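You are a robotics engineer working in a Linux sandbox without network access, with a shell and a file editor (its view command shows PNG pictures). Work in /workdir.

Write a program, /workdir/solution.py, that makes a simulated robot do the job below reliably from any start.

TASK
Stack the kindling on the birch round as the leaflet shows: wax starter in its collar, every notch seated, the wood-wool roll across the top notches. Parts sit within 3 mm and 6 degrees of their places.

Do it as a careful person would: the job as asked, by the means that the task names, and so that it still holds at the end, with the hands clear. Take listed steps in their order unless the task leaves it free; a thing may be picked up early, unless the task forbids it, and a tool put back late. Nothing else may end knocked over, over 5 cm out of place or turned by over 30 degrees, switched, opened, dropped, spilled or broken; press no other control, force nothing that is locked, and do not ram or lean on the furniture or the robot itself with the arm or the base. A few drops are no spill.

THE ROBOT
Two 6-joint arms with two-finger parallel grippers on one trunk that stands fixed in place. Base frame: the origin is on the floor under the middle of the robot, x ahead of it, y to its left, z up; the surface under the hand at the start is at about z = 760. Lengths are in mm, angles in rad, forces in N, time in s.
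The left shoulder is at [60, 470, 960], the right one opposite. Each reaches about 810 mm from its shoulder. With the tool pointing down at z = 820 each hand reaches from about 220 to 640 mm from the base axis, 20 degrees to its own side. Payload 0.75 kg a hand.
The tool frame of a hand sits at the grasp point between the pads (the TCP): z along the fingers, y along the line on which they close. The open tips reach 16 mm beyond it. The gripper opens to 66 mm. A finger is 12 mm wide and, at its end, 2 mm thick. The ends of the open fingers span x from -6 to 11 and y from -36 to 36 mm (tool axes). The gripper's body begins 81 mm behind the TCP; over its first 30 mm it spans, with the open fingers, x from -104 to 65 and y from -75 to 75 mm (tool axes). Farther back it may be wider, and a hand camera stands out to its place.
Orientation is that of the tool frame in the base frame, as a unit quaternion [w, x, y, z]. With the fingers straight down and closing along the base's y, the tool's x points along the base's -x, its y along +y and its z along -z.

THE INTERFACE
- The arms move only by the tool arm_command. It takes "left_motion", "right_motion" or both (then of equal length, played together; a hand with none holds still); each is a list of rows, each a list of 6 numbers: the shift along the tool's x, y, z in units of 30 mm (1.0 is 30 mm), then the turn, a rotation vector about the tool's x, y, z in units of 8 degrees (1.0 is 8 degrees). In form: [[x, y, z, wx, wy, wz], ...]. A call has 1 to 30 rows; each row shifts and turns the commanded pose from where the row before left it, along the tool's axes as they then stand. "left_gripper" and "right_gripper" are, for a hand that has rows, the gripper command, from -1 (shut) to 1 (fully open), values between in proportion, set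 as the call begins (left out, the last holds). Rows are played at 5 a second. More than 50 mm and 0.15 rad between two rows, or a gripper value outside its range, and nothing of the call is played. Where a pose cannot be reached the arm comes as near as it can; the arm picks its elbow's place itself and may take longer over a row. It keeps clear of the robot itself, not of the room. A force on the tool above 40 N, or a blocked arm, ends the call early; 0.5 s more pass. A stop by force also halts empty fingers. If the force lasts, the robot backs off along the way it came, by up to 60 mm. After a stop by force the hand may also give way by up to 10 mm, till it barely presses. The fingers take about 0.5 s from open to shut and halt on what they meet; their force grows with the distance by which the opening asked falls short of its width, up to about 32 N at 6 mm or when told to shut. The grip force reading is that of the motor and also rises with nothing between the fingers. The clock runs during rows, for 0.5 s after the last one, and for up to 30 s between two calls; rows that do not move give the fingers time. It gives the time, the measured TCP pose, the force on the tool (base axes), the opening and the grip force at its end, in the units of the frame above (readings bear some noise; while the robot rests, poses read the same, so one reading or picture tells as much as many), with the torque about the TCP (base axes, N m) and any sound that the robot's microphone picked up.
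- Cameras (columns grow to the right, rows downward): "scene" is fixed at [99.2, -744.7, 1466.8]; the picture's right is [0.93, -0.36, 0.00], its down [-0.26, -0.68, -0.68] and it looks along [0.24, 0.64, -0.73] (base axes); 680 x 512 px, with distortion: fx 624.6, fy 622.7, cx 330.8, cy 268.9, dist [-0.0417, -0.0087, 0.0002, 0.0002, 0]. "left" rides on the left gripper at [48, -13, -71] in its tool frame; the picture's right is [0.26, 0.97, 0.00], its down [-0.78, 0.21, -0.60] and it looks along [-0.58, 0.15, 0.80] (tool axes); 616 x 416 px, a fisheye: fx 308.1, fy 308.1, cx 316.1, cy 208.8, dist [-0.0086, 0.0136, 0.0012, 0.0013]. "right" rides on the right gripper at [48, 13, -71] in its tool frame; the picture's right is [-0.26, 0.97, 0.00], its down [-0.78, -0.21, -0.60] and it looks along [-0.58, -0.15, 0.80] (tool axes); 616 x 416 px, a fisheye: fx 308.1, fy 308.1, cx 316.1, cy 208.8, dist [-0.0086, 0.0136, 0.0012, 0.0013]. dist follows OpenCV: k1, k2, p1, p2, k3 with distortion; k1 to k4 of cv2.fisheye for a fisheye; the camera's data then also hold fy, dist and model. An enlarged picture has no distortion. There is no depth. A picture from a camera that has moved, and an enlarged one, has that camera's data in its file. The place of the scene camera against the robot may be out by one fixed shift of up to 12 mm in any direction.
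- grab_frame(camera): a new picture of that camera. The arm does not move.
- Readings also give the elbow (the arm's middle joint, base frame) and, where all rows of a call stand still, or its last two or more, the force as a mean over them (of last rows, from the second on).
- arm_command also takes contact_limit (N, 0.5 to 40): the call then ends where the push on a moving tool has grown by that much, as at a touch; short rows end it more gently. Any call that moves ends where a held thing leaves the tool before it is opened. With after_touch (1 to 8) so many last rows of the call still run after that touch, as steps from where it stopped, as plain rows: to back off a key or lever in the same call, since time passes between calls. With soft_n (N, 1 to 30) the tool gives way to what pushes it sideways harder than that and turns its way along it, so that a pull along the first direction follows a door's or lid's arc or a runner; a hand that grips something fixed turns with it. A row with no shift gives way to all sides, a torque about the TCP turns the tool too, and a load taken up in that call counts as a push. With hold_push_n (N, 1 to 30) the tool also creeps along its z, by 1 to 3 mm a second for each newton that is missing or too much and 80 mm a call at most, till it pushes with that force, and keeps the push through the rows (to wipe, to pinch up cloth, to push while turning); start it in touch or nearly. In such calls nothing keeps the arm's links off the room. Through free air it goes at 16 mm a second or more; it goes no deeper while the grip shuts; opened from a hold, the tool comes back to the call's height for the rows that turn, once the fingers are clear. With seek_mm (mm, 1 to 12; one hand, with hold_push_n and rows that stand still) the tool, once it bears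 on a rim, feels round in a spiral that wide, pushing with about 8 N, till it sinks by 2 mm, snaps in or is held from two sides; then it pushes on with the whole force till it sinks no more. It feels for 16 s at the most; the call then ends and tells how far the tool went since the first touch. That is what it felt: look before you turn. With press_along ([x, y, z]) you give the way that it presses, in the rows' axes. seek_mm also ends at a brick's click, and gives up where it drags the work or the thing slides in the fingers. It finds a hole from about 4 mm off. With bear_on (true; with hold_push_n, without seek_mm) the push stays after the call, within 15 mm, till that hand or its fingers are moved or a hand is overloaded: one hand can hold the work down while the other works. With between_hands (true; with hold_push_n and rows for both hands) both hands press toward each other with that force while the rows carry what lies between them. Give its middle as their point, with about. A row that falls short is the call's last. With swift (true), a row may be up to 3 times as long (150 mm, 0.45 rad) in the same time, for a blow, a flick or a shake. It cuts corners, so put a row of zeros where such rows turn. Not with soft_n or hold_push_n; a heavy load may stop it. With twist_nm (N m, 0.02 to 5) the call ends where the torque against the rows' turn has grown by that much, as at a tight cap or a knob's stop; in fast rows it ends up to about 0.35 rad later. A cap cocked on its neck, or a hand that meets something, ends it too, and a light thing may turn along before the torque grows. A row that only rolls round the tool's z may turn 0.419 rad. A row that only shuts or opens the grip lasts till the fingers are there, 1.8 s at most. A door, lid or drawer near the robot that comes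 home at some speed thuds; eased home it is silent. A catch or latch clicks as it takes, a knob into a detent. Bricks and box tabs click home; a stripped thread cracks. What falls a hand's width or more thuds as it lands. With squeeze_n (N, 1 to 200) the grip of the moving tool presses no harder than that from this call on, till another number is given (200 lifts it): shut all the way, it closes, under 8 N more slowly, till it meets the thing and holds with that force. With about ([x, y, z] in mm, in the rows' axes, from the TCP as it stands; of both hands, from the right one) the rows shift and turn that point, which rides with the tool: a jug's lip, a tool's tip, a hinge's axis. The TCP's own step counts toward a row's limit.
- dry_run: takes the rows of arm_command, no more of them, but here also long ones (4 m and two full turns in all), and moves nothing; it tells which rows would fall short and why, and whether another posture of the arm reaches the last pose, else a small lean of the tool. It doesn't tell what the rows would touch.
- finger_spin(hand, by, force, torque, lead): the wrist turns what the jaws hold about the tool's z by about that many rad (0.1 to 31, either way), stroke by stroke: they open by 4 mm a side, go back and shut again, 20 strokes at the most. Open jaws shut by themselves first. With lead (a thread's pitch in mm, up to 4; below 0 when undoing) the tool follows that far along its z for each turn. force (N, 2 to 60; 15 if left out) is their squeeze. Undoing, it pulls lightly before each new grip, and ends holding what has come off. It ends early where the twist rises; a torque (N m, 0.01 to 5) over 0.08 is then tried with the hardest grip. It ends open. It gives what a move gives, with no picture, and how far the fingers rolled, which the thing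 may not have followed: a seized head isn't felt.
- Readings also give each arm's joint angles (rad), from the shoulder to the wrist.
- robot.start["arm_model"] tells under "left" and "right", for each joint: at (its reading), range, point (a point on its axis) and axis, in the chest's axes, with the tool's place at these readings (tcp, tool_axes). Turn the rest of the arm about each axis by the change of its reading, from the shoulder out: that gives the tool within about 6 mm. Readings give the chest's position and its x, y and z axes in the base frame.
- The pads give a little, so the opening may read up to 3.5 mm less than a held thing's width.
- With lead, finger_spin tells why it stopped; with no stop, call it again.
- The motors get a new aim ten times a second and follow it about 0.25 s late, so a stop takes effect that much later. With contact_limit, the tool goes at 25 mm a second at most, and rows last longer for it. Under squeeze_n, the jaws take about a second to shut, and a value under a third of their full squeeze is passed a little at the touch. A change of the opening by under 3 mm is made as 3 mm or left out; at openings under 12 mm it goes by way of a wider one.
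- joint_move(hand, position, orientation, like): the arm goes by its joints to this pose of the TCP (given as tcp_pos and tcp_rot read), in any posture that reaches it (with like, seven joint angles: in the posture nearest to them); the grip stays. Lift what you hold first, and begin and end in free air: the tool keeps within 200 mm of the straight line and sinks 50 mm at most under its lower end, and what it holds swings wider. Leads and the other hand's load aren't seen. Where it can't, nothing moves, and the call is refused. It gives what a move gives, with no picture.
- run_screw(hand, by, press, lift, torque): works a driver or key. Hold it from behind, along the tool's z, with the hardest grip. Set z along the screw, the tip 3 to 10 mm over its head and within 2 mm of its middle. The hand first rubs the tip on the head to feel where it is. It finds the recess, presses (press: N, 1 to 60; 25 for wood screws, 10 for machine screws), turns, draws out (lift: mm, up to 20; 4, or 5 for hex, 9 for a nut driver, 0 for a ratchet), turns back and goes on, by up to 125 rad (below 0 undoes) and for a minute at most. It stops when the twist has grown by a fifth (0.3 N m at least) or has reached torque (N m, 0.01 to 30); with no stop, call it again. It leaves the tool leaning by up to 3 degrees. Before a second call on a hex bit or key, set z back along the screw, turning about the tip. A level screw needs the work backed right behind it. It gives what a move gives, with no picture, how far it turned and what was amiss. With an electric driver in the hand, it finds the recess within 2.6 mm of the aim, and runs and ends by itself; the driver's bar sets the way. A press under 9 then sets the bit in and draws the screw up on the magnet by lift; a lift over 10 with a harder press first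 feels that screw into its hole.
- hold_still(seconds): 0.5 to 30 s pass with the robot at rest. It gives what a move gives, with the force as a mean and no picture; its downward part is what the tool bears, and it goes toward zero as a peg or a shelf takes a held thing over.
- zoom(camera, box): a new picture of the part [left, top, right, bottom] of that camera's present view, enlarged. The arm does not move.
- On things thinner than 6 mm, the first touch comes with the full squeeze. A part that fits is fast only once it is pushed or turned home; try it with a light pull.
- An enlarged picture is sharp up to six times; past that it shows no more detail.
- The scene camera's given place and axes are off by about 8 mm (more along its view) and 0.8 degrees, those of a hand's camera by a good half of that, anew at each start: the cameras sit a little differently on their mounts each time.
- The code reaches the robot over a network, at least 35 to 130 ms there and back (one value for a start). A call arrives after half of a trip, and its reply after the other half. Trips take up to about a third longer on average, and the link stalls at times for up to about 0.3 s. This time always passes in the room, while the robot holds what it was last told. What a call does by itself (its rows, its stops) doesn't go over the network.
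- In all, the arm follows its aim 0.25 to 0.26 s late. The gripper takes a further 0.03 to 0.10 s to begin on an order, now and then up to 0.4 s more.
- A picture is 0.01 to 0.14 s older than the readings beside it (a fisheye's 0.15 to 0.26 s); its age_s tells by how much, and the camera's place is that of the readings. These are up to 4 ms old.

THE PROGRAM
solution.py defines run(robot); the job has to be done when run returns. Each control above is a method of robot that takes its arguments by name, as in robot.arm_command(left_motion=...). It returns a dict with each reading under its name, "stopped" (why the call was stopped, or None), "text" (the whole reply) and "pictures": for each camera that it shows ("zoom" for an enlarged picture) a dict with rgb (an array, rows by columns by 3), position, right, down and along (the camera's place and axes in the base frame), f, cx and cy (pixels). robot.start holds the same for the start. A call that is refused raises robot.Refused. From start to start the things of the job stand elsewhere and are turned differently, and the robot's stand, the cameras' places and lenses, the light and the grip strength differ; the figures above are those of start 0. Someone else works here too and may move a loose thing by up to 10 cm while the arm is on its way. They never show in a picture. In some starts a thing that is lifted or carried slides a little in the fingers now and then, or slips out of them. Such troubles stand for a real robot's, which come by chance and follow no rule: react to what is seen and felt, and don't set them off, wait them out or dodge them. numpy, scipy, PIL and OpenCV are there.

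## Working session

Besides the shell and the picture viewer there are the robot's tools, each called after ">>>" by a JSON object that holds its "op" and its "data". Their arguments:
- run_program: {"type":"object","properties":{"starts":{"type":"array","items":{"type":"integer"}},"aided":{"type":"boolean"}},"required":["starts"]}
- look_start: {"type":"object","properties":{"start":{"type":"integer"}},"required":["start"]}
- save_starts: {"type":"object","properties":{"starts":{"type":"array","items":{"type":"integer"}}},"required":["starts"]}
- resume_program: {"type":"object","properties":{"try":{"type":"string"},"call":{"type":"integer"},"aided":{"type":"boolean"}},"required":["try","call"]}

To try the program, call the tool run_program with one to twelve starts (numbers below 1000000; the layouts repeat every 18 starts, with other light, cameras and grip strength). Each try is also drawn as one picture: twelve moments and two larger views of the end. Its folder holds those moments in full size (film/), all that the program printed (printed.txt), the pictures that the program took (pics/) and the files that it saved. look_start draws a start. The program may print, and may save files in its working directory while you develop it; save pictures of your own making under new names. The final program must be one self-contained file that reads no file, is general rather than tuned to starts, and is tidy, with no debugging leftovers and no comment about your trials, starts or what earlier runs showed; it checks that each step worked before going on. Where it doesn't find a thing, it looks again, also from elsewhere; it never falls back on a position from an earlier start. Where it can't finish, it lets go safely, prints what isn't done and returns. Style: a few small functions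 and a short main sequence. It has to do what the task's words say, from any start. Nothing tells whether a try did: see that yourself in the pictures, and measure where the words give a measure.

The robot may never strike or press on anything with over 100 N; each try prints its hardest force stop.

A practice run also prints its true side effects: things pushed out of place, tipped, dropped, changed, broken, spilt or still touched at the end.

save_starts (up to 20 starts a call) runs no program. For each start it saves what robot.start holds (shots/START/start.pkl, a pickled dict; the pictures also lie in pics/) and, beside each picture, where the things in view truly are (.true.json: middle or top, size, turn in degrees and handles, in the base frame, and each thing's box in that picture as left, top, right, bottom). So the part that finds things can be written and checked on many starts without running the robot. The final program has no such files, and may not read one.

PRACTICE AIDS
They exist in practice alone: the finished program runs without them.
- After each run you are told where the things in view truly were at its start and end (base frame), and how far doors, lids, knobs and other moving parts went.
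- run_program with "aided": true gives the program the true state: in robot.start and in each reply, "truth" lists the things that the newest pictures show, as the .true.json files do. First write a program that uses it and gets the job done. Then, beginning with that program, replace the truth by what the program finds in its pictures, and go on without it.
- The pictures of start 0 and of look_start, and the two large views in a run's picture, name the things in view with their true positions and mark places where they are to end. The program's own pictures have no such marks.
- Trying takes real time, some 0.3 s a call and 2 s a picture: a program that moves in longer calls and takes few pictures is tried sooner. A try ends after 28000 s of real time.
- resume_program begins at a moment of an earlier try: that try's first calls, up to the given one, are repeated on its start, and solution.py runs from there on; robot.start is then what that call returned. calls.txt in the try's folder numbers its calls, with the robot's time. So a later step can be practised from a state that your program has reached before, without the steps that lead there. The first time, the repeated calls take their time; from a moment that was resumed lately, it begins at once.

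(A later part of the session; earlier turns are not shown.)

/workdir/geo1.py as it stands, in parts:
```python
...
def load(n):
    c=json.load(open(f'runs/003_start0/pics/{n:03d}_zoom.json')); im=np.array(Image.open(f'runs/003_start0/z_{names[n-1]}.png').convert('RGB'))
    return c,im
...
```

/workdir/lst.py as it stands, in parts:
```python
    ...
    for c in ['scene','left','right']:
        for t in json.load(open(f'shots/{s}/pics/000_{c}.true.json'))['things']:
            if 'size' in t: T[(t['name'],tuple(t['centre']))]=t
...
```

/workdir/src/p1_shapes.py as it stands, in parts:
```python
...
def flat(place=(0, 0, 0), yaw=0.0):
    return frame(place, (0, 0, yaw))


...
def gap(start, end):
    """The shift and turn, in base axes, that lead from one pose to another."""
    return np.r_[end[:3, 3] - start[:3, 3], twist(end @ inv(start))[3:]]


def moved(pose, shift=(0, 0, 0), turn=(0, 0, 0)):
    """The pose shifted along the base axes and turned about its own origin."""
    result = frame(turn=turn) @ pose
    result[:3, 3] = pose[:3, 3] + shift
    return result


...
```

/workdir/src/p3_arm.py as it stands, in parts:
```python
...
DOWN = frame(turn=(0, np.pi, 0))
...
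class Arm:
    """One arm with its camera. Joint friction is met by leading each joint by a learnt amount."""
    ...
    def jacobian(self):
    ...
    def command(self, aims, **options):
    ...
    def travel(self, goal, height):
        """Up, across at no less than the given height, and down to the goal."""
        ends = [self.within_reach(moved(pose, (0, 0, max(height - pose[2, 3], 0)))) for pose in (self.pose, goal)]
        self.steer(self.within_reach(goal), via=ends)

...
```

>>> {"op": "run_program", "data": {"starts": [0,13], "aided": true}}

```text
start 0: the program ran to its end; ended at 250 s after 188 calls; force stops 0; side effects: none; picture: runs/007_start0/film.png
truly, at the start (base frame, mm): birch round middle [388.0, -73.0, 784.0], turned -94.0 degrees; notched oak stick middle [373.0, 317.0, 776.0], turned 177.0 degrees; notched oak stick middle [370.0, -415.0, 776.0], turned -180.0 degrees; notched birch stick middle [370.0, -468.0, 776.0], turned -180.0 degrees; notched birch stick middle [368.0, 211.0, 776.0], turned 177.0 degrees; notched cherry stick middle [371.0, 264.0, 776.0], turned 177.0 degrees; notched cherry stick middle [370.0, -309.0, 776.0], turned -180.0 degrees; notched pine stick middle [370.0, -362.0, 776.0], turned -180.0 degrees; notched pine stick middle [366.0, 158.0, 776.0], turned 177.0 degrees; wax starter middle [333.0, 103.0, 777.0], turned 87.0 degrees; wood-wool roll middle [370.0, -254.0, 779.0], turned 90.0 degrees; green kindling tray middle [368.0, 209.0, 765.0], turned -93.0 degrees; black kindling tray middle [370.0, -360.0, 765.0], turned -90.0 degrees; kindling leaflet middle [648.0, -92.0, 893.0], turned -85.0 degrees; teaspoon middle [590.0, -440.0, 767.0], turned 170.0 degrees
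truly, at the end (base frame, mm): birch round middle [388.0, -73.0, 784.0], turned -94.0 degrees; notched oak stick middle [373.0, 317.0, 776.0], turned 177.0 degrees; notched oak stick middle [370.0, -415.0, 776.0], turned -180.0 degrees; notched birch stick middle [370.0, -468.0, 776.0], turned -180.0 degrees; notched birch stick middle [368.0, 211.0, 776.0], turned 177.0 degrees; notched cherry stick middle [371.0, 264.0, 776.0], turned 177.0 degrees; notched cherry stick middle [370.0, -309.0, 776.0], turned -180.0 degrees; notched pine stick middle [370.0, -362.0, 776.0], turned -180.0 degrees; notched pine stick middle [366.0, 158.0, 776.0], turned 177.0 degrees; wax starter middle [333.0, 103.0, 777.0], turned 87.0 degrees; wood-wool roll middle [370.0, -254.0, 779.0], turned 90.0 degrees; green shorts middle [393.0, 528.0, 792.0], its own corners (two of the hem, then the upper outer ends) [[400.0, 573.0, 768.0], [394.0, 470.0, 767.0], [382.0, 479.0, 793.0], [348.0, 481.0, 767.0]], the middle of its top edge [403.0, 440.0, 803.0], 27% lying open; flat shorts basket middle [380.0, 515.0, 775.0], turned 90.0 degrees; kindling leaflet middle [648.0, -92.0, 893.0], turned -85.0 degrees; sponge middle [600.0, 400.0, 776.0]; black kindling tray middle [370.0, -360.0, 765.0], turned -90.0 degrees
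truly, parts that move: remote power key slides from 0 (shut) to 2 (open) mm: -0 at the start, -0 to -0 on the way, -0 at the end; remote louder key slides from 0 (shut) to 2 (open) mm: -0 at the start, -0 to -0 on the way, -0 at the end; remote channel key slides from 0 (shut) to 2 (open) mm: -0 at the start, -0 to -0 on the way, -0 at the end
left [ 47.85 -12.63 -67.28]
right [ 46.4   13.95 -74.87]
survey 32.83622121810913
3.3 0.8 0.5 0.6 1.9 1.6 1.9 | 1.5 1.5 0.4 | 2.6 1.2 1.0 0.5
0.8 1.9 1.3 1.1 0.6 0.8 1.7 | 3.5 2.0 3.3 1.9 3.4 1.0 0.9 | 2.2 2.2 0.8 2.8 2.4 1.8 0.5
3.1 0.9 1.8 0.7 1.4 1.3 1.2 | 2.5 0.6 1.0 0.6 0.5 1.4 0.8 | 1.0 1.1 1.9 1.7 1.0 0.6 0.7
1.8 1.3 0.9 2.0 1.2 2.3 2.5 | 1.6 2.0 2.6 0.7 0.7 0.7 0.8 | 3.1 1.5 2.0 1.6 1.6 1.4 1.5
0.8 0.5 0.6 0.5 0.6 1.5 1.2 | 1.5 1.2 1.6 0.6 0.9 1.0 0.9 | 1.5 1.2 1.9 0.8 0.7 0.8 0.6
1.9 0.9 1.0 1.0 0.8 0.7 0.5 | 2.8 1.6 0.4 | 1.3 2.1 1.7 2.0 1.1 0.7 1.2
3.5 1.2 1.9 2.6 1.7 1.7 1.2 | 0.9 0.8 1.7 1.3 1.8 2.9 1.1 | 0.8 0.6 1.4 1.6 1.3 1.2 1.5
2.9 2.1 0.9 0.4 | 1.1 0.7 0.8 0.7 0.7 0.6 0.4 | 1.4 0.9 1.1 0.6 0.9 0.8 1.3
[[ -5.58 -22.91 -10.51  -3.52  -6.55  -0.6 ]
 [  5.23   5.35   2.75   3.2    0.06   4.84]] 160.88318181037903 176

start 13: the program ran to its end; ended at 245 s after 184 calls; force stops 0; side effects: none; picture: runs/007_start13/film.png
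truly, at the start (base frame, mm): birch round middle [373.0, 213.0, 784.0], turned -90.0 degrees; notched oak stick middle [374.0, 615.0, 776.0], turned -176.0 degrees; notched oak stick middle [370.0, -115.0, 776.0], turned -180.0 degrees; notched birch stick middle [370.0, -168.0, 776.0], turned -180.0 degrees; notched birch stick middle [382.0, 510.0, 776.0], turned -176.0 degrees; notched cherry stick middle [378.0, 562.0, 776.0], turned -176.0 degrees; notched cherry stick middle [370.0, -9.0, 776.0], turned 180.0 degrees; notched pine stick middle [370.0, -62.0, 776.0], turned -180.0 degrees; notched pine stick middle [386.0, 457.0, 776.0], turned -176.0 degrees; wax starter middle [360.0, 399.0, 777.0], turned 94.0 degrees; wood-wool roll middle [370.0, 46.0, 779.0], turned 90.0 degrees; black kindling tray middle [370.0, -60.0, 765.0], turned -90.0 degrees; right table drawer middle [410.0, -100.0, 650.0], slid to 0.0 (shut 0.0, open 330.0); teaspoon middle [590.0, -140.0, 767.0], turned 170.0 degrees; green kindling tray middle [382.0, 508.0, 765.0], turned -86.0 degrees; kindling leaflet middle [657.0, 183.0, 893.0], turned -90.0 degrees
truly, at the end (base frame, mm): birch round middle [373.0, 213.0, 784.0], turned -90.0 degrees; notched oak stick middle [374.0, 615.0, 776.0], turned -176.0 degrees; notched oak stick middle [370.0, -115.0, 776.0], turned -180.0 degrees; notched birch stick middle [370.0, -168.0, 776.0], turned -180.0 degrees; notched birch stick middle [382.0, 510.0, 776.0], turned -176.0 degrees; notched cherry stick middle [378.0, 562.0, 776.0], turned -176.0 degrees; notched cherry stick middle [370.0, -9.0, 776.0], turned 180.0 degrees; notched pine stick middle [370.0, -62.0, 776.0], turned -180.0 degrees; notched pine stick middle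 [386.0, 457.0, 776.0], turned -176.0 degrees; wax starter middle [360.0, 399.0, 777.0], turned 94.0 degrees; wood-wool roll middle [370.0, 46.0, 779.0], turned 90.0 degrees; orange t-shirt middle [366.0, -376.0, 803.0], its own corners (two of the hem, then the upper outer ends) [[409.0, -295.0, 768.0], [435.0, -463.0, 778.0], [382.0, -441.0, 767.0], [365.0, -341.0, 767.0]], the middle of its top edge [308.0, -464.0, 773.0], 19% lying open; flat t-shirt basket middle [380.0, -365.0, 775.0], turned 90.0 degrees; mug middle [600.0, -420.0, 807.0], turned -70.0 degrees; black kindling tray middle [370.0, -60.0, 765.0], turned -90.0 degrees; kindling leaflet middle [657.0, 183.0, 893.0], turned -90.0 degrees
truly, parts that move: right table drawer slides from 0 (shut) to 330 (open) mm: 0 at the start, 0 to 0 on the way, 0 at the end; left table drawer slides from 0 (shut) to 330 (open) mm: 0 at the start, 0 to 0 on the way, 0 at the end; remote power key slides from 0 (shut) to 2 (open) mm: -0 at the start, -0 to -0 on the way, -0 at the end; remote louder key slides from 0 (shut) to 2 (open) mm: -0 at the start, -0 to -0 on the way, -0 at the end
left [ 46.98 -11.72 -66.26]
right [ 47.04  12.28 -68.66]
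survey 34.365408420562744
1.6 0.8 1.8 0.9 1.1 0.7 1.0 | 0.8 1.0 1.5 1.0 0.7 0.8 1.0 | 0.9 0.9 0.9 0.8 0.8 0.7 1.9
2.5 1.3 0.6 1.4 0.8 1.3 2.2 | 1.3 0.7 0.8 0.8 0.9 0.8 1.4 | 2.3 0.5 0.7 1.8 0.7 0.9 1.1
1.7 1.4 1.0 0.5 | 0.8 0.8 2.0 1.1 1.4 1.1 0.8 | 2.1 2.6 1.8 0.9 0.7 0.8 2.8
3.2 1.4 0.8 1.0 0.9 0.8 1.1 | 1.5 1.2 1.3 1.1 1.1 1.5 1.3 | 2.5 0.8 0.8 0.6 1.7 0.9 0.6
1.5 1.2 0.7 1.0 0.4 | 1.1 1.4 0.7 1.5 0.6 1.3 0.9 | 1.2 1.1 1.2 0.9 0.4
3.1 0.5 | 1.2 1.6 1.3 0.6 0.8 1.4 1.3 | 1.4 0.7 0.9 0.7 0.9 0.9 1.5
2.5 1.3 2.5 0.8 1.2 0.6 0.5 | 1.0 0.8 0.8 0.6 1.2 0.7 1.8 | 0.8 0.6 0.6 0.4
1.4 1.3 0.7 0.9 0.8 1.1 1.6 | 1.1 1.0 1.1 0.5 | 1.1 1.2 0.5 0.9 0.9 0.9 0.8
[[ -4.21 -25.87   2.04   2.22  -5.63  -3.48]
 [  6.88   2.04  11.12   7.36  -5.25   5.22]] 161.28703331947327 172
```

```bash
cd /workdir/src && cat > probe2.py <<'E'

import pickle,time
np.set_printoptions(precision=1,suppress=True,linewidth=200,floatmode='fixed')
MOVES=[]
def DEBUG_FIT(*a):pass
def DEBUG_MOVE(arm,r): MOVES.append(dict(side=arm.side,read=arm.reading,F=r[arm.side+'_wrist_force'],t=r['time'],q=arm.joints,tag=TAG[0]))
def DEBUG_LOOK(arm,p): pass
TAG=['']
def run(robot):
    T=robot.start['truth'];rd=np.array([t for t in T if 'round' in t['name']][0]['centre'])
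    arms=[Arm(robot,s) for s in ('left','right')];t0=time.time()
    a=arms[int(rd[1]<0)];o=arms[int(rd[1]>=0)];rng=np.random.default_rng(0)
    o.travel(flat((330,o.shoulder[1],1000))@DOWN,1000)
    g=flat((rd[0],rd[1],880))@DOWN
    a.travel(g,900);a.command([g]);J=a.jacobian();out=[]
    at=lambda dq:moved(g,*np.split(J@(np.array(dq)*1e-3),2))
    def go(tag,qs):
        TAG[0]=tag;a.command([at(q) for q in qs]);act=np.linalg.solve(J,gap(g,a.reading))*1e3
        out.append((tag,np.array(qs[-1],float),act,np.delete(a.joints,2)*1e3,gap(at(qs[-1]),a.reading),MOVES[-1]['t']))
    for j in range(6):
        q=np.zeros(6);q[j]=-30;go(f'A{j}',[q]);q[j]=0;go(f'A{j}',[q])
        for i in range(10): q[j]+=1;go(f'A{j}',[q.copy()])
    for i in range(6): go('rest',[q]*5)
    band=np.array([5,14,9,5,5,5.])
    for name,gain,hold in (('B1',2,2),('B2',3,1),('B3',1.6,3)):
        for i in range(8):
            c=rng.normal(size=6)*4;n=27//hold
            go(name,[c+band*gain*(1-k/n)*(-1)**k for k in range(n) for _ in range(hold)]+[c])
    for name,n in (('C1',1),('C2',6)):
        for i in range(10):
            c=rng.normal(size=6)*3;pre=c+band*np.array([1,-1,1,1,1,1])*2.6
            go(name,[pre]*3+[pre+(c-pre)*(k+1)/n for k in range(n)])
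    pickle.dump((out,J),open('log.pkl','wb'));print(time.time()-t0)
E
cat p1_shapes.py p2_vision.py p3_arm.py probe2.py > ../solution.py && cd .. && python -c "import solution"
```

```text
(no output)
```

>>> {"op": "run_program", "data": {"starts": [0,4], "aided": true}}

```text
start 0: the program ran to its end; ended at 333 s after 149 calls; force stops 0; side effects: none; picture: runs/008_start0/film.png
truly, at the start (base frame, mm): birch round middle [388.0, -73.0, 784.0], turned -94.0 degrees; notched oak stick middle [373.0, 317.0, 776.0], turned 177.0 degrees; notched oak stick middle [370.0, -415.0, 776.0], turned -180.0 degrees; notched birch stick middle [370.0, -468.0, 776.0], turned -180.0 degrees; notched birch stick middle [368.0, 211.0, 776.0], turned 177.0 degrees; notched cherry stick middle [371.0, 264.0, 776.0], turned 177.0 degrees; notched cherry stick middle [370.0, -309.0, 776.0], turned -180.0 degrees; notched pine stick middle [370.0, -362.0, 776.0], turned -180.0 degrees; notched pine stick middle [366.0, 158.0, 776.0], turned 177.0 degrees; wax starter middle [333.0, 103.0, 777.0], turned 87.0 degrees; wood-wool roll middle [370.0, -254.0, 779.0], turned 90.0 degrees; green kindling tray middle [368.0, 209.0, 765.0], turned -93.0 degrees; black kindling tray middle [370.0, -360.0, 765.0], turned -90.0 degrees; kindling leaflet middle [648.0, -92.0, 893.0], turned -85.0 degrees; teaspoon middle [590.0, -440.0, 767.0], turned 170.0 degrees
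truly, at the end (base frame, mm): birch round middle [388.0, -73.0, 784.0], turned -94.0 degrees; notched oak stick middle [373.0, 317.0, 776.0], turned 177.0 degrees; notched oak stick middle [370.0, -415.0, 776.0], turned -180.0 degrees; notched birch stick middle [370.0, -468.0, 776.0], turned -180.0 degrees; notched birch stick middle [368.0, 211.0, 776.0], turned 177.0 degrees; notched cherry stick middle [371.0, 264.0, 776.0], turned 177.0 degrees; notched cherry stick middle [370.0, -309.0, 776.0], turned -180.0 degrees; notched pine stick middle [370.0, -362.0, 776.0], turned -180.0 degrees; notched pine stick middle [366.0, 158.0, 776.0], turned 177.0 degrees; wax starter middle [333.0, 103.0, 777.0], turned 87.0 degrees; wood-wool roll middle [370.0, -254.0, 779.0], turned 90.0 degrees; green shorts middle [393.0, 528.0, 792.0], its own corners (two of the hem, then the upper outer ends) [[400.0, 573.0, 768.0], [394.0, 470.0, 767.0], [382.0, 479.0, 793.0], [348.0, 481.0, 767.0]], the middle of its top edge [403.0, 440.0, 803.0], 27% lying open; flat shorts basket middle [380.0, 515.0, 775.0], turned 90.0 degrees; kindling leaflet middle [648.0, -92.0, 893.0], turned -85.0 degrees; black kindling tray middle [370.0, -360.0, 765.0], turned -90.0 degrees; green kindling tray middle [368.0, 209.0, 765.0], turned -93.0 degrees
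203.70308446884155

start 4: the program ran to its end; ended at 325 s after 141 calls; force stops 0; side effects: none; picture: runs/008_start4/film.png
truly, at the start (base frame, mm): birch round middle [388.0, 121.0, 784.0], turned -91.0 degrees; notched oak stick middle [370.0, 518.0, 776.0], turned -180.0 degrees; notched oak stick middle [352.0, -211.0, 776.0], turned 177.0 degrees; notched birch stick middle [349.0, -264.0, 776.0], turned 177.0 degrees; notched birch stick middle [370.0, 412.0, 776.0], turned -180.0 degrees; notched cherry stick middle [370.0, 465.0, 776.0], turned -180.0 degrees; notched cherry stick middle [357.0, -106.0, 776.0], turned 177.0 degrees; notched pine stick middle [355.0, -159.0, 776.0], turned 177.0 degrees; notched pine stick middle [370.0, 359.0, 776.0], turned -180.0 degrees; wax starter middle [340.0, 303.0, 777.0], turned 90.0 degrees; wood-wool roll middle [360.0, -51.0, 779.0], turned 87.0 degrees; black kindling tray middle [355.0, -157.0, 765.0], turned -93.0 degrees; green kindling tray middle [370.0, 410.0, 765.0], turned -90.0 degrees; kindling leaflet middle [632.0, 153.0, 893.0], turned -92.0 degrees; television remote middle [619.0, 480.0, 772.0], turned 180.0 degrees; teaspoon middle [590.0, -240.0, 767.0], turned 170.0 degrees
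truly, at the end (base frame, mm): birch round middle [388.0, 121.0, 784.0], turned -91.0 degrees; notched oak stick middle [370.0, 518.0, 776.0], turned -180.0 degrees; notched oak stick middle [352.0, -211.0, 776.0], turned 177.0 degrees; notched birch stick middle [349.0, -264.0, 776.0], turned 177.0 degrees; notched birch stick middle [370.0, 412.0, 776.0], turned -180.0 degrees; notched cherry stick middle [370.0, 465.0, 776.0], turned -180.0 degrees; notched cherry stick middle [357.0, -106.0, 776.0], turned 177.0 degrees; notched pine stick middle [355.0, -159.0, 776.0], turned 177.0 degrees; notched pine stick middle [370.0, 359.0, 776.0], turned -180.0 degrees; wax starter middle [340.0, 303.0, 777.0], turned 90.0 degrees; wood-wool roll middle [360.0, -51.0, 779.0], turned 87.0 degrees; orange t-shirt middle [366.0, -476.0, 803.0], its own corners (two of the hem, then the upper outer ends) [[409.0, -395.0, 768.0], [435.0, -563.0, 778.0], [382.0, -541.0, 767.0], [365.0, -441.0, 767.0]], the middle of its top edge [308.0, -564.0, 773.0], 19% lying open; flat t-shirt basket middle [380.0, -465.0, 775.0], turned 90.0 degrees; kindling leaflet middle [632.0, 153.0, 893.0], turned -92.0 degrees; black kindling tray middle [355.0, -157.0, 765.0], turned -93.0 degrees; green kindling tray middle [370.0, 410.0, 765.0], turned -90.0 degrees
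200.02587246894836
```

```bash
cd /workdir && cat > t8.py <<'E'
import pickle,numpy as np,sys
np.set_printoptions(precision=1,suppress=True,linewidth=200,floatmode='fixed')
for f in sys.argv[1:]:
    out,J=pickle.load(open(f,'rb'));print(f,np.linalg.norm(J[:3],axis=0))
    for j in range(6):
        r=[o for o in out if o[0]==f'A{j}'][1:]
        print(j,'act',np.array([o[2][j] for o in r]),'q',np.array([o[3][j]-r[0][3][j] for o in r]).astype(int))
    r=[o for o in out if o[0]=='rest'];print('rest',*[o[4][:3] for o in r],r[1][5]-r[0][5])
    for t in ('B1','B2','B3','C1','C2'):
        r=[o for o in out if o[0]==t];e=np.array([o[2]-o[1] for o in r]);p=np.array([o[4] for o in r])*[1,1,1,1e3,1e3,1e3]
        print(t,'joint mean',e.mean(0),'sd',e.std(0),'task sd',p.std(0).round(2).tolist())
E
python t8.py runs/008_start0/log.pkl runs/008_start4/log.pkl
```

```text
runs/008_start0/log.pkl [513.3 519.0 404.1 191.3 199.3   0.0]
0 act [1.4 1.4 1.5 1.5 2.0 2.0 1.9 2.1 2.2 4.7 4.9] q [0 0 0 0 0 0 0 0 0 4 4]
1 act [-7.3 -5.8 -2.7 -2.7 -0.2  0.3  0.5  0.6  2.0  2.7  2.5] q [0 0 4 6 6 6 7 7 7 7 7]
2 act [-4.5 -3.3  0.8  0.1  3.8  2.3  1.4  2.5  1.9  1.0  1.1] q [0 0 5 5 7 7 9 9 9 9 9]
3 act [-3.5 -2.1 -2.1 -2.1 -2.1  3.7  3.7  3.7  3.7  3.7  3.7] q [0 1 1 1 1 8 8 8 8 8 8]
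4 act [-1.8 -2.4 -2.9 -1.4 -2.1  5.5  5.5  6.0  8.1  7.7  7.2] q [ 0  2  2  2  2 11 11 12 12 12 12]
5 act [-11.1 -11.2 -10.1  -7.9  -7.9  -2.0  -1.1  -1.1  -1.2   2.4   2.4] q [ 0  0  0  6  6 11 11 11 11 16 16]
rest [ 0.9 -1.5 -1.5] [ 1.0 -1.5 -1.5] [ 1.0 -1.5 -1.4] [ 1.1 -1.5 -1.4] [ 1.1 -1.5 -1.4] [ 1.2 -1.5 -1.3] 1.7000000000000028
B1 joint mean [-4.9 11.5 -3.0 -0.4  5.2 -4.0] sd [0.8 1.8 3.3 1.4 2.8 1.8] task sd [0.86, 0.59, 0.41, 2.13, 2.91, 1.41]
B2 joint mean [-4.8 11.8 -1.9  0.9  3.9 -4.6] sd [1.1 1.9 2.1 1.2 2.6 2.6] task sd [0.56, 0.32, 0.97, 1.78, 1.74, 1.72]
B3 joint mean [-5.4 12.0 -3.7 -0.3  5.5 -4.0] sd [1.5 1.9 3.2 1.3 2.4 2.6] task sd [0.66, 0.71, 1.18, 1.27, 1.86, 2.27]
C1 joint mean [-4.2 -3.7  5.4  2.5  7.5 -1.5] sd [1.3 2.4 4.5 1.4 3.8 3.6] task sd [0.51, 0.6, 0.37, 2.41, 1.59, 2.51]
C2 joint mean [-4.4 -1.3  3.9  2.5  7.5 -1.9] sd [0.9 2.1 3.4 1.9 3.5 2.8] task sd [0.4, 0.46, 0.32, 1.98, 2.36, 3.12]
runs/008_start4/log.pkl [479.9 485.9 416.6 185.8 199.6   1.0]
0 act [0.3 0.4 0.4 0.4 2.8 2.8 2.8 4.0 5.0 6.6 6.8] q [0 0 0 0 2 2 2 3 5 5 5]
1 act [-2.2 -2.2  0.5  0.6  0.5  2.6  3.0  2.9  2.8  3.7  3.5] q [0 2 3 3 3 5 7 7 7 7 7]
2 act [-5.0 -0.7  0.2  1.1  1.7  2.3  4.5  5.6  8.4  7.8  6.8] q [ 0  1  7  7  7  8 10 10 12 12 12]
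3 act [-2.7 -1.3 -1.3 -1.3 -1.3 -1.3 -2.8 -2.8  3.2  3.2  3.2] q [0 0 0 0 0 0 0 0 5 5 5]
4 act [ 2.5  3.1  3.1  3.2  3.5  3.5  3.3  3.3  3.5  2.9 13.2] q [ 0  0  2  2  2  2  2  2  2  2 12]
5 act [-4.2 -1.0 -1.2 -1.2 -1.2 -1.2 -2.3 -2.1 -1.0 -1.1  6.5] q [0 1 1 1 1 1 1 1 1 1 8]
rest [ 1.0  1.4 -1.5] [ 1.1  1.3 -1.3] [ 1.3  1.2 -1.2] [ 1.3  1.2 -1.2] [ 1.4  1.2 -1.2] [ 1.5  1.1 -1.2] 1.6999999999999886
B1 joint mean [-3.3 11.4 -4.6 -3.4  3.4 -2.6] sd [0.7 2.0 3.6 1.9 2.4 2.2] task sd [0.68, 0.7, 1.36, 2.17, 2.15, 1.57]
B2 joint mean [-3.4 10.7  0.6 -3.5  1.3 -2.9] sd [1.3 2.5 2.8 1.8 3.6 2.5] task sd [0.81, 0.76, 0.95, 4.06, 2.88, 2.26]
B3 joint mean [-2.7  9.0  3.0 -3.1 -0.9  0.1] sd [1.0 2.1 4.3 1.7 2.9 1.6] task sd [0.64, 0.82, 1.04, 1.95, 1.16, 1.03]
C1 joint mean [-1.7 -5.7 12.6 -0.8  2.1  1.2] sd [1.4 1.9 2.8 2.2 3.4 1.8] task sd [0.83, 0.6, 0.59, 2.38, 2.17, 1.83]
C2 joint mean [-1.6 -1.6  4.4 -0.6  5.4 -3.6] sd [1.1 3.0 4.3 1.7 3.3 3.1] task sd [0.74, 0.74, 0.58, 1.69, 2.26, 2.51]
```

```bash
cd /workdir/src && python - <<'E'
s=open('probe2.py').read()
a=s.index("    for j in range(6):");b=s.index("    pickle.dump")
s=s[:a]+'''    K=np.array([0,0,0,0,0,25.])
    for j in range(5):
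        q=np.zeros(6);q[j]=-30;go(f'A{j}',[q]);q2=q.copy();q[j]=0;go(f'A{j}',[q2*.5,q2*.2,q2*.1,q+K,q])
        for i in range(12): q[j]+=1;go(f'A{j}',[q+K,q.copy()])
    j=5;K=np.array([0,0,0,0,0,0.]);q=np.zeros(6);q[j]=-30;go('A5',[q]);q[j]=0;go('A5',[q])
    for i in range(12): q[j]+=1;go('A5',[q-[0,0,0,0,0,15],q.copy()])
    band=np.array([5,14,9,5,5,5.]);K=np.array([0,0,0,0,0,-25.])
    for name in ('C1',):
        for i in range(12):
            c=rng.normal(size=6)*3;d=band*np.array([1,-1,1,1,1,1])*2.6
            go(name,[c+d]*2+[c+d*.6,c+d*.3,c+d*.15+K,c+d*.05,c+K,c])
'''+s[b:]
open('probe3.py','w').write(s)
E
cat p1_shapes.py p2_vision.py p3_arm.py probe3.py > ../solution.py && cd .. && python -c "import solution" && sed -i "/'rest'/d; s/('B1','B2','B3','C1','C2')/('C1',)/" t8.py
```

```text
(no output)
```

>>> {"op": "run_program", "data": {"starts": [0,4], "aided": true}}

```text
start 0: the program ran to its end; ended at 136 s after 99 calls; force stops 0; side effects: none; picture: runs/009_start0/film.png
truly, at the start (base frame, mm): birch round middle [388.0, -73.0, 784.0], turned -94.0 degrees; notched oak stick middle [373.0, 317.0, 776.0], turned 177.0 degrees; notched oak stick middle [370.0, -415.0, 776.0], turned -180.0 degrees; notched birch stick middle [370.0, -468.0, 776.0], turned -180.0 degrees; notched birch stick middle [368.0, 211.0, 776.0], turned 177.0 degrees; notched cherry stick middle [371.0, 264.0, 776.0], turned 177.0 degrees; notched cherry stick middle [370.0, -309.0, 776.0], turned -180.0 degrees; notched pine stick middle [370.0, -362.0, 776.0], turned -180.0 degrees; notched pine stick middle [366.0, 158.0, 776.0], turned 177.0 degrees; wax starter middle [333.0, 103.0, 777.0], turned 87.0 degrees; wood-wool roll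 middle [370.0, -254.0, 779.0], turned 90.0 degrees; green kindling tray middle [368.0, 209.0, 765.0], turned -93.0 degrees; black kindling tray middle [370.0, -360.0, 765.0], turned -90.0 degrees; kindling leaflet middle [648.0, -92.0, 893.0], turned -85.0 degrees; teaspoon middle [590.0, -440.0, 767.0], turned 170.0 degrees
truly, at the end (base frame, mm): birch round middle [388.0, -73.0, 784.0], turned -94.0 degrees; notched oak stick middle [373.0, 317.0, 776.0], turned 177.0 degrees; notched oak stick middle [370.0, -415.0, 776.0], turned -180.0 degrees; notched birch stick middle [370.0, -468.0, 776.0], turned -180.0 degrees; notched birch stick middle [368.0, 211.0, 776.0], turned 177.0 degrees; notched cherry stick middle [371.0, 264.0, 776.0], turned 177.0 degrees; notched cherry stick middle [370.0, -309.0, 776.0], turned -180.0 degrees; notched pine stick middle [370.0, -362.0, 776.0], turned -180.0 degrees; notched pine stick middle [366.0, 158.0, 776.0], turned 177.0 degrees; wax starter middle [333.0, 103.0, 777.0], turned 87.0 degrees; wood-wool roll middle [370.0, -254.0, 779.0], turned 90.0 degrees; green shorts middle [393.0, 528.0, 792.0], its own corners (two of the hem, then the upper outer ends) [[400.0, 573.0, 768.0], [394.0, 470.0, 767.0], [382.0, 479.0, 793.0], [348.0, 481.0, 767.0]], the middle of its top edge [403.0, 440.0, 803.0], 27% lying open; flat shorts basket middle [380.0, 515.0, 775.0], turned 90.0 degrees; kindling leaflet middle [648.0, -92.0, 893.0], turned -85.0 degrees; black kindling tray middle [370.0, -360.0, 765.0], turned -90.0 degrees; green kindling tray middle [368.0, 209.0, 765.0], turned -93.0 degrees
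91.22827005386353

start 4: the program ran to its end; ended at 135 s after 99 calls; force stops 0; side effects: none; picture: runs/009_start4/film.png
truly, at the start (base frame, mm): birch round middle [388.0, 121.0, 784.0], turned -91.0 degrees; notched oak stick middle [370.0, 518.0, 776.0], turned -180.0 degrees; notched oak stick middle [352.0, -211.0, 776.0], turned 177.0 degrees; notched birch stick middle [349.0, -264.0, 776.0], turned 177.0 degrees; notched birch stick middle [370.0, 412.0, 776.0], turned -180.0 degrees; notched cherry stick middle [370.0, 465.0, 776.0], turned -180.0 degrees; notched cherry stick middle [357.0, -106.0, 776.0], turned 177.0 degrees; notched pine stick middle [355.0, -159.0, 776.0], turned 177.0 degrees; notched pine stick middle [370.0, 359.0, 776.0], turned -180.0 degrees; wax starter middle [340.0, 303.0, 777.0], turned 90.0 degrees; wood-wool roll middle [360.0, -51.0, 779.0], turned 87.0 degrees; black kindling tray middle [355.0, -157.0, 765.0], turned -93.0 degrees; green kindling tray middle [370.0, 410.0, 765.0], turned -90.0 degrees; kindling leaflet middle [632.0, 153.0, 893.0], turned -92.0 degrees; television remote middle [619.0, 480.0, 772.0], turned 180.0 degrees; teaspoon middle [590.0, -240.0, 767.0], turned 170.0 degrees
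truly, at the end (base frame, mm): birch round middle [338.0, 141.0, 784.0], turned -92.0 degrees; notched oak stick middle [370.0, 518.0, 776.0], turned -180.0 degrees; notched oak stick middle [352.0, -211.0, 776.0], turned 177.0 degrees; notched birch stick middle [349.0, -264.0, 776.0], turned 177.0 degrees; notched birch stick middle [370.0, 412.0, 776.0], turned -180.0 degrees; notched cherry stick middle [370.0, 465.0, 776.0], turned -180.0 degrees; notched cherry stick middle [357.0, -106.0, 776.0], turned 177.0 degrees; notched pine stick middle [355.0, -159.0, 776.0], turned 177.0 degrees; notched pine stick middle [370.0, 359.0, 776.0], turned -180.0 degrees; wax starter middle [340.0, 303.0, 777.0], turned 90.0 degrees; wood-wool roll middle [360.0, -51.0, 779.0], turned 87.0 degrees; orange t-shirt middle [366.0, -476.0, 803.0], its own corners (two of the hem, then the upper outer ends) [[409.0, -395.0, 768.0], [435.0, -563.0, 778.0], [382.0, -541.0, 767.0], [365.0, -441.0, 767.0]], the middle of its top edge [308.0, -564.0, 773.0], 19% lying open; flat t-shirt basket middle [380.0, -465.0, 775.0], turned 90.0 degrees; kindling leaflet middle [632.0, 153.0, 893.0], turned -92.0 degrees; black kindling tray middle [355.0, -157.0, 765.0], turned -93.0 degrees; green kindling tray middle [370.0, 410.0, 765.0], turned -90.0 degrees
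92.98369336128235
```

```bash
cd /workdir && python t8.py runs/009_start0/log.pkl runs/009_start4/log.pkl
```

```text
runs/009_start0/log.pkl [513.5 519.0 404.6 191.3 199.5   0.2]
0 act [-2.8 -2.4 -0.8  0.6  0.6  1.8  3.3  3.6  6.2  6.5  9.5  9.8  9.8] q [ 0  0  2  3  3  3  5  5  9  9 12 12 12]
1 act [-4.5 -0.3 -1.0 -0.9 -1.6  1.1  3.9  7.1  6.0  8.2  9.5 10.9 11.5] q [ 0  4  4  4  5  5  7 12 12 12 16 16 16]
2 act [-0.0  0.7  0.7  1.8  0.6  0.6  0.4  0.2  8.0  8.2  8.2  8.1 10.1] q [ 0  0  0  1  1  1  1  1 10 10 10 10 10]
3 act [-3.2 -3.2 -3.3  1.0  2.4  2.1  2.1  4.0  3.9  3.9  3.9  6.6  7.2] q [ 0  0  0  5  5  5  5  8  8  8  8 12 12]
4 act [ 9.1  9.9  9.9 12.6 10.8 11.5 15.3 16.0 14.6 19.7 17.7 18.0 15.6] q [ 0  0  0  2  2  2  7  7  6 11  7  9  9]
5 act [-1.7  1.8 -0.7  4.0  3.1 -3.8  4.0  6.9  5.2  2.5  2.5  9.1  7.2] q [ 0  3  0  5  3 -2  5  9  7  3  3 12  9]
C1 joint mean [-0.3  3.2 -7.5 -1.0 13.1 -2.9] sd [0.9 2.0 2.4 1.7 2.6 2.4] task sd [0.34, 0.51, 0.63, 1.77, 2.78, 2.37]
runs/009_start4/log.pkl [479.9 485.9 416.6 185.8 199.6   1.0]
0 act [-2.4 -0.2  1.1  1.0  0.7  1.3  1.6  4.2  4.1  6.0  6.0  6.2  6.6] q [0 2 4 4 4 4 6 7 7 9 9 9 9]
1 act [-1.2  2.7  1.1  1.8  3.5  5.5  5.8  5.9  9.2  9.5  9.5 11.2 11.3] q [ 0  2  2  2  2  6  6  6  9  9 11 11 11]
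2 act [-11.0 -10.3  -8.5  -9.6  -8.3  -7.7  -2.7  -1.9   0.1  -0.8   0.1  -0.9   4.8] q [ 0  1  3  3  3  3  8 10 10 10 10 12 15]
3 act [-5.6 -4.1  0.4  0.4  0.4 -1.2  0.4  1.9  1.9  1.9  1.9  7.9  9.4] q [ 0  0  5  5  5  5  5  8  8  8  8 14 14]
4 act [ 3.6  0.1  3.3  6.5  7.8  6.3 12.5 13.7 14.5 17.2 12.4 16.1 16.3] q [ 0 -2  2  3  5  3  9 10 10 14 10 14 12]
5 act [-3.1 -5.6  0.2 -3.9  3.0 -3.3  4.3  4.0  3.0  6.8  2.9  9.8  4.2] q [ 0 -3  4  0  4  0  9  6  4 11  6 13  9]
C1 joint mean [-2.1  2.5 -6.2 -2.3  9.2 -5.3] sd [0.8 1.6 2.8 1.6 2.4 3.0] task sd [0.45, 0.46, 0.56, 1.62, 1.65, 2.7]
```

```bash
cd /workdir && cat > t9.py <<'E'
import json,glob,numpy as np
from PIL import Image
np.set_printoptions(precision=2,suppress=True,linewidth=200)
D={}
fs=sorted(glob.glob('shots/*/pics/*.true.json'))
print(json.load(open(fs[0]))[:1] if isinstance(json.load(open(fs[0])),list) else str(json.load(open(fs[0])))[:500])
for f in fs:
    T=json.load(open(f));im=np.array(Image.open(f.replace('.true.json','.png')).convert('RGB')).astype(float)
    if isinstance(T,dict):T=T.get('things',T.get('truth'))
    for t in T:
        k=[n for n in('oak','birch stick','cherry','pine','wax','roll','round') if n in t['name']]
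        if not k:continue
        b=t.get('box') or list(t.get('boxes').values())[0]
        if b[0]<2 or b[1]<2 or b[2]>im.shape[1]-3 or b[3]>im.shape[0]-3: continue
        u,v=int((b[0]+b[2])/2),int((b[1]+b[3])/2-1);c=np.median(im[v-1:v+2,u-1:u+2].reshape(-1,3),0)
        if c.max()<70:continue
        l=np.log(c+8);D.setdefault(k[0],[]).append([l[0]-l[1],l[1]-l[2],c.max()])
for k,v in D.items():
    v=np.array(v);print(k,len(v),*[np.percentile(v[:,i],[5,25,50,75,95]) for i in range(3)])
E
python t9.py
```

```text
{'time_s': 0.0, 'things': [{'name': 'birch round', 'centre': [388.0, -73.0, 784.0], 'size': [228.0, 228.0, 48.0], 'yaw': -94.0, 'tilt': 0, 'foot_top_z': [760.0, 808.0], 'box': [111, 24, 298, 210]}, {'name': 'notched oak stick', 'centre': [373.0, 317.0, 776.0], 'size': [182.0, 20.0, 22.0], 'yaw': 177.0, 'tilt': 0, 'foot_top_z': [765.0, 787.0], 'box': [461, 119, 531, 214]}, {'name': 'notched oak stick', 'centre': [370.0, -415.0, 776.0], 'size': [182.0, 20.0, 22.0], 'yaw': -180.0, 'tilt': 0, 'foot_Traceback (most recent call last):
  File "/workdir/t9.py", line 13, in <module>
    b=t.get('box') or list(t.get('boxes').values())[0]
                           ^^^^^^^^^^^^^^^^^^^^^
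AttributeError: 'NoneType' object has no attribute 'values'
```

```bash
cd /workdir && sed -i "s/b=t.get('box') or list(t.get('boxes').values())\[0\]/b=t.get('box') or [0,0,0,0]/; /^print(json/d" t9.py && python t9.py
```

```text
round 29 [0.05 0.11 0.17 0.23 0.37] [0.11 0.32 0.36 0.41 0.92] [ 91.2 154.  239.  247.  254.6]
oak 52 [0.28 0.32 0.35 0.37 0.42] [0.38 0.42 0.43 0.46 0.66] [ 86.3  125.   151.   164.75 186.45]
birch stick 63 [-0.    0.03  0.06  0.09  0.14] [0.04 0.14 0.19 0.25 0.34] [107.4 206.  244.  254.  255. ]
cherry 67 [0.57 0.64 0.67 0.73 1.05] [0.25 0.29 0.32 0.36 0.58] [ 95.2 154.  193.  221.5 241.4]
pine 71 [0.01 0.07 0.14 0.22 0.28] [0.39 0.52 0.62 0.69 0.85] [170.5 240.  250.  255.  255. ]
wax 38 [0.21 0.32 0.46 0.53 0.6 ] [0.44 0.58 0.78 0.89 1.16] [198.1  235.25 244.   254.75 255.  ]
roll 42 [0.05 0.18 0.22 0.25 0.29] [0.42 0.5  0.56 0.58 0.63] [194.05 214.25 237.   251.   255.  ]
```

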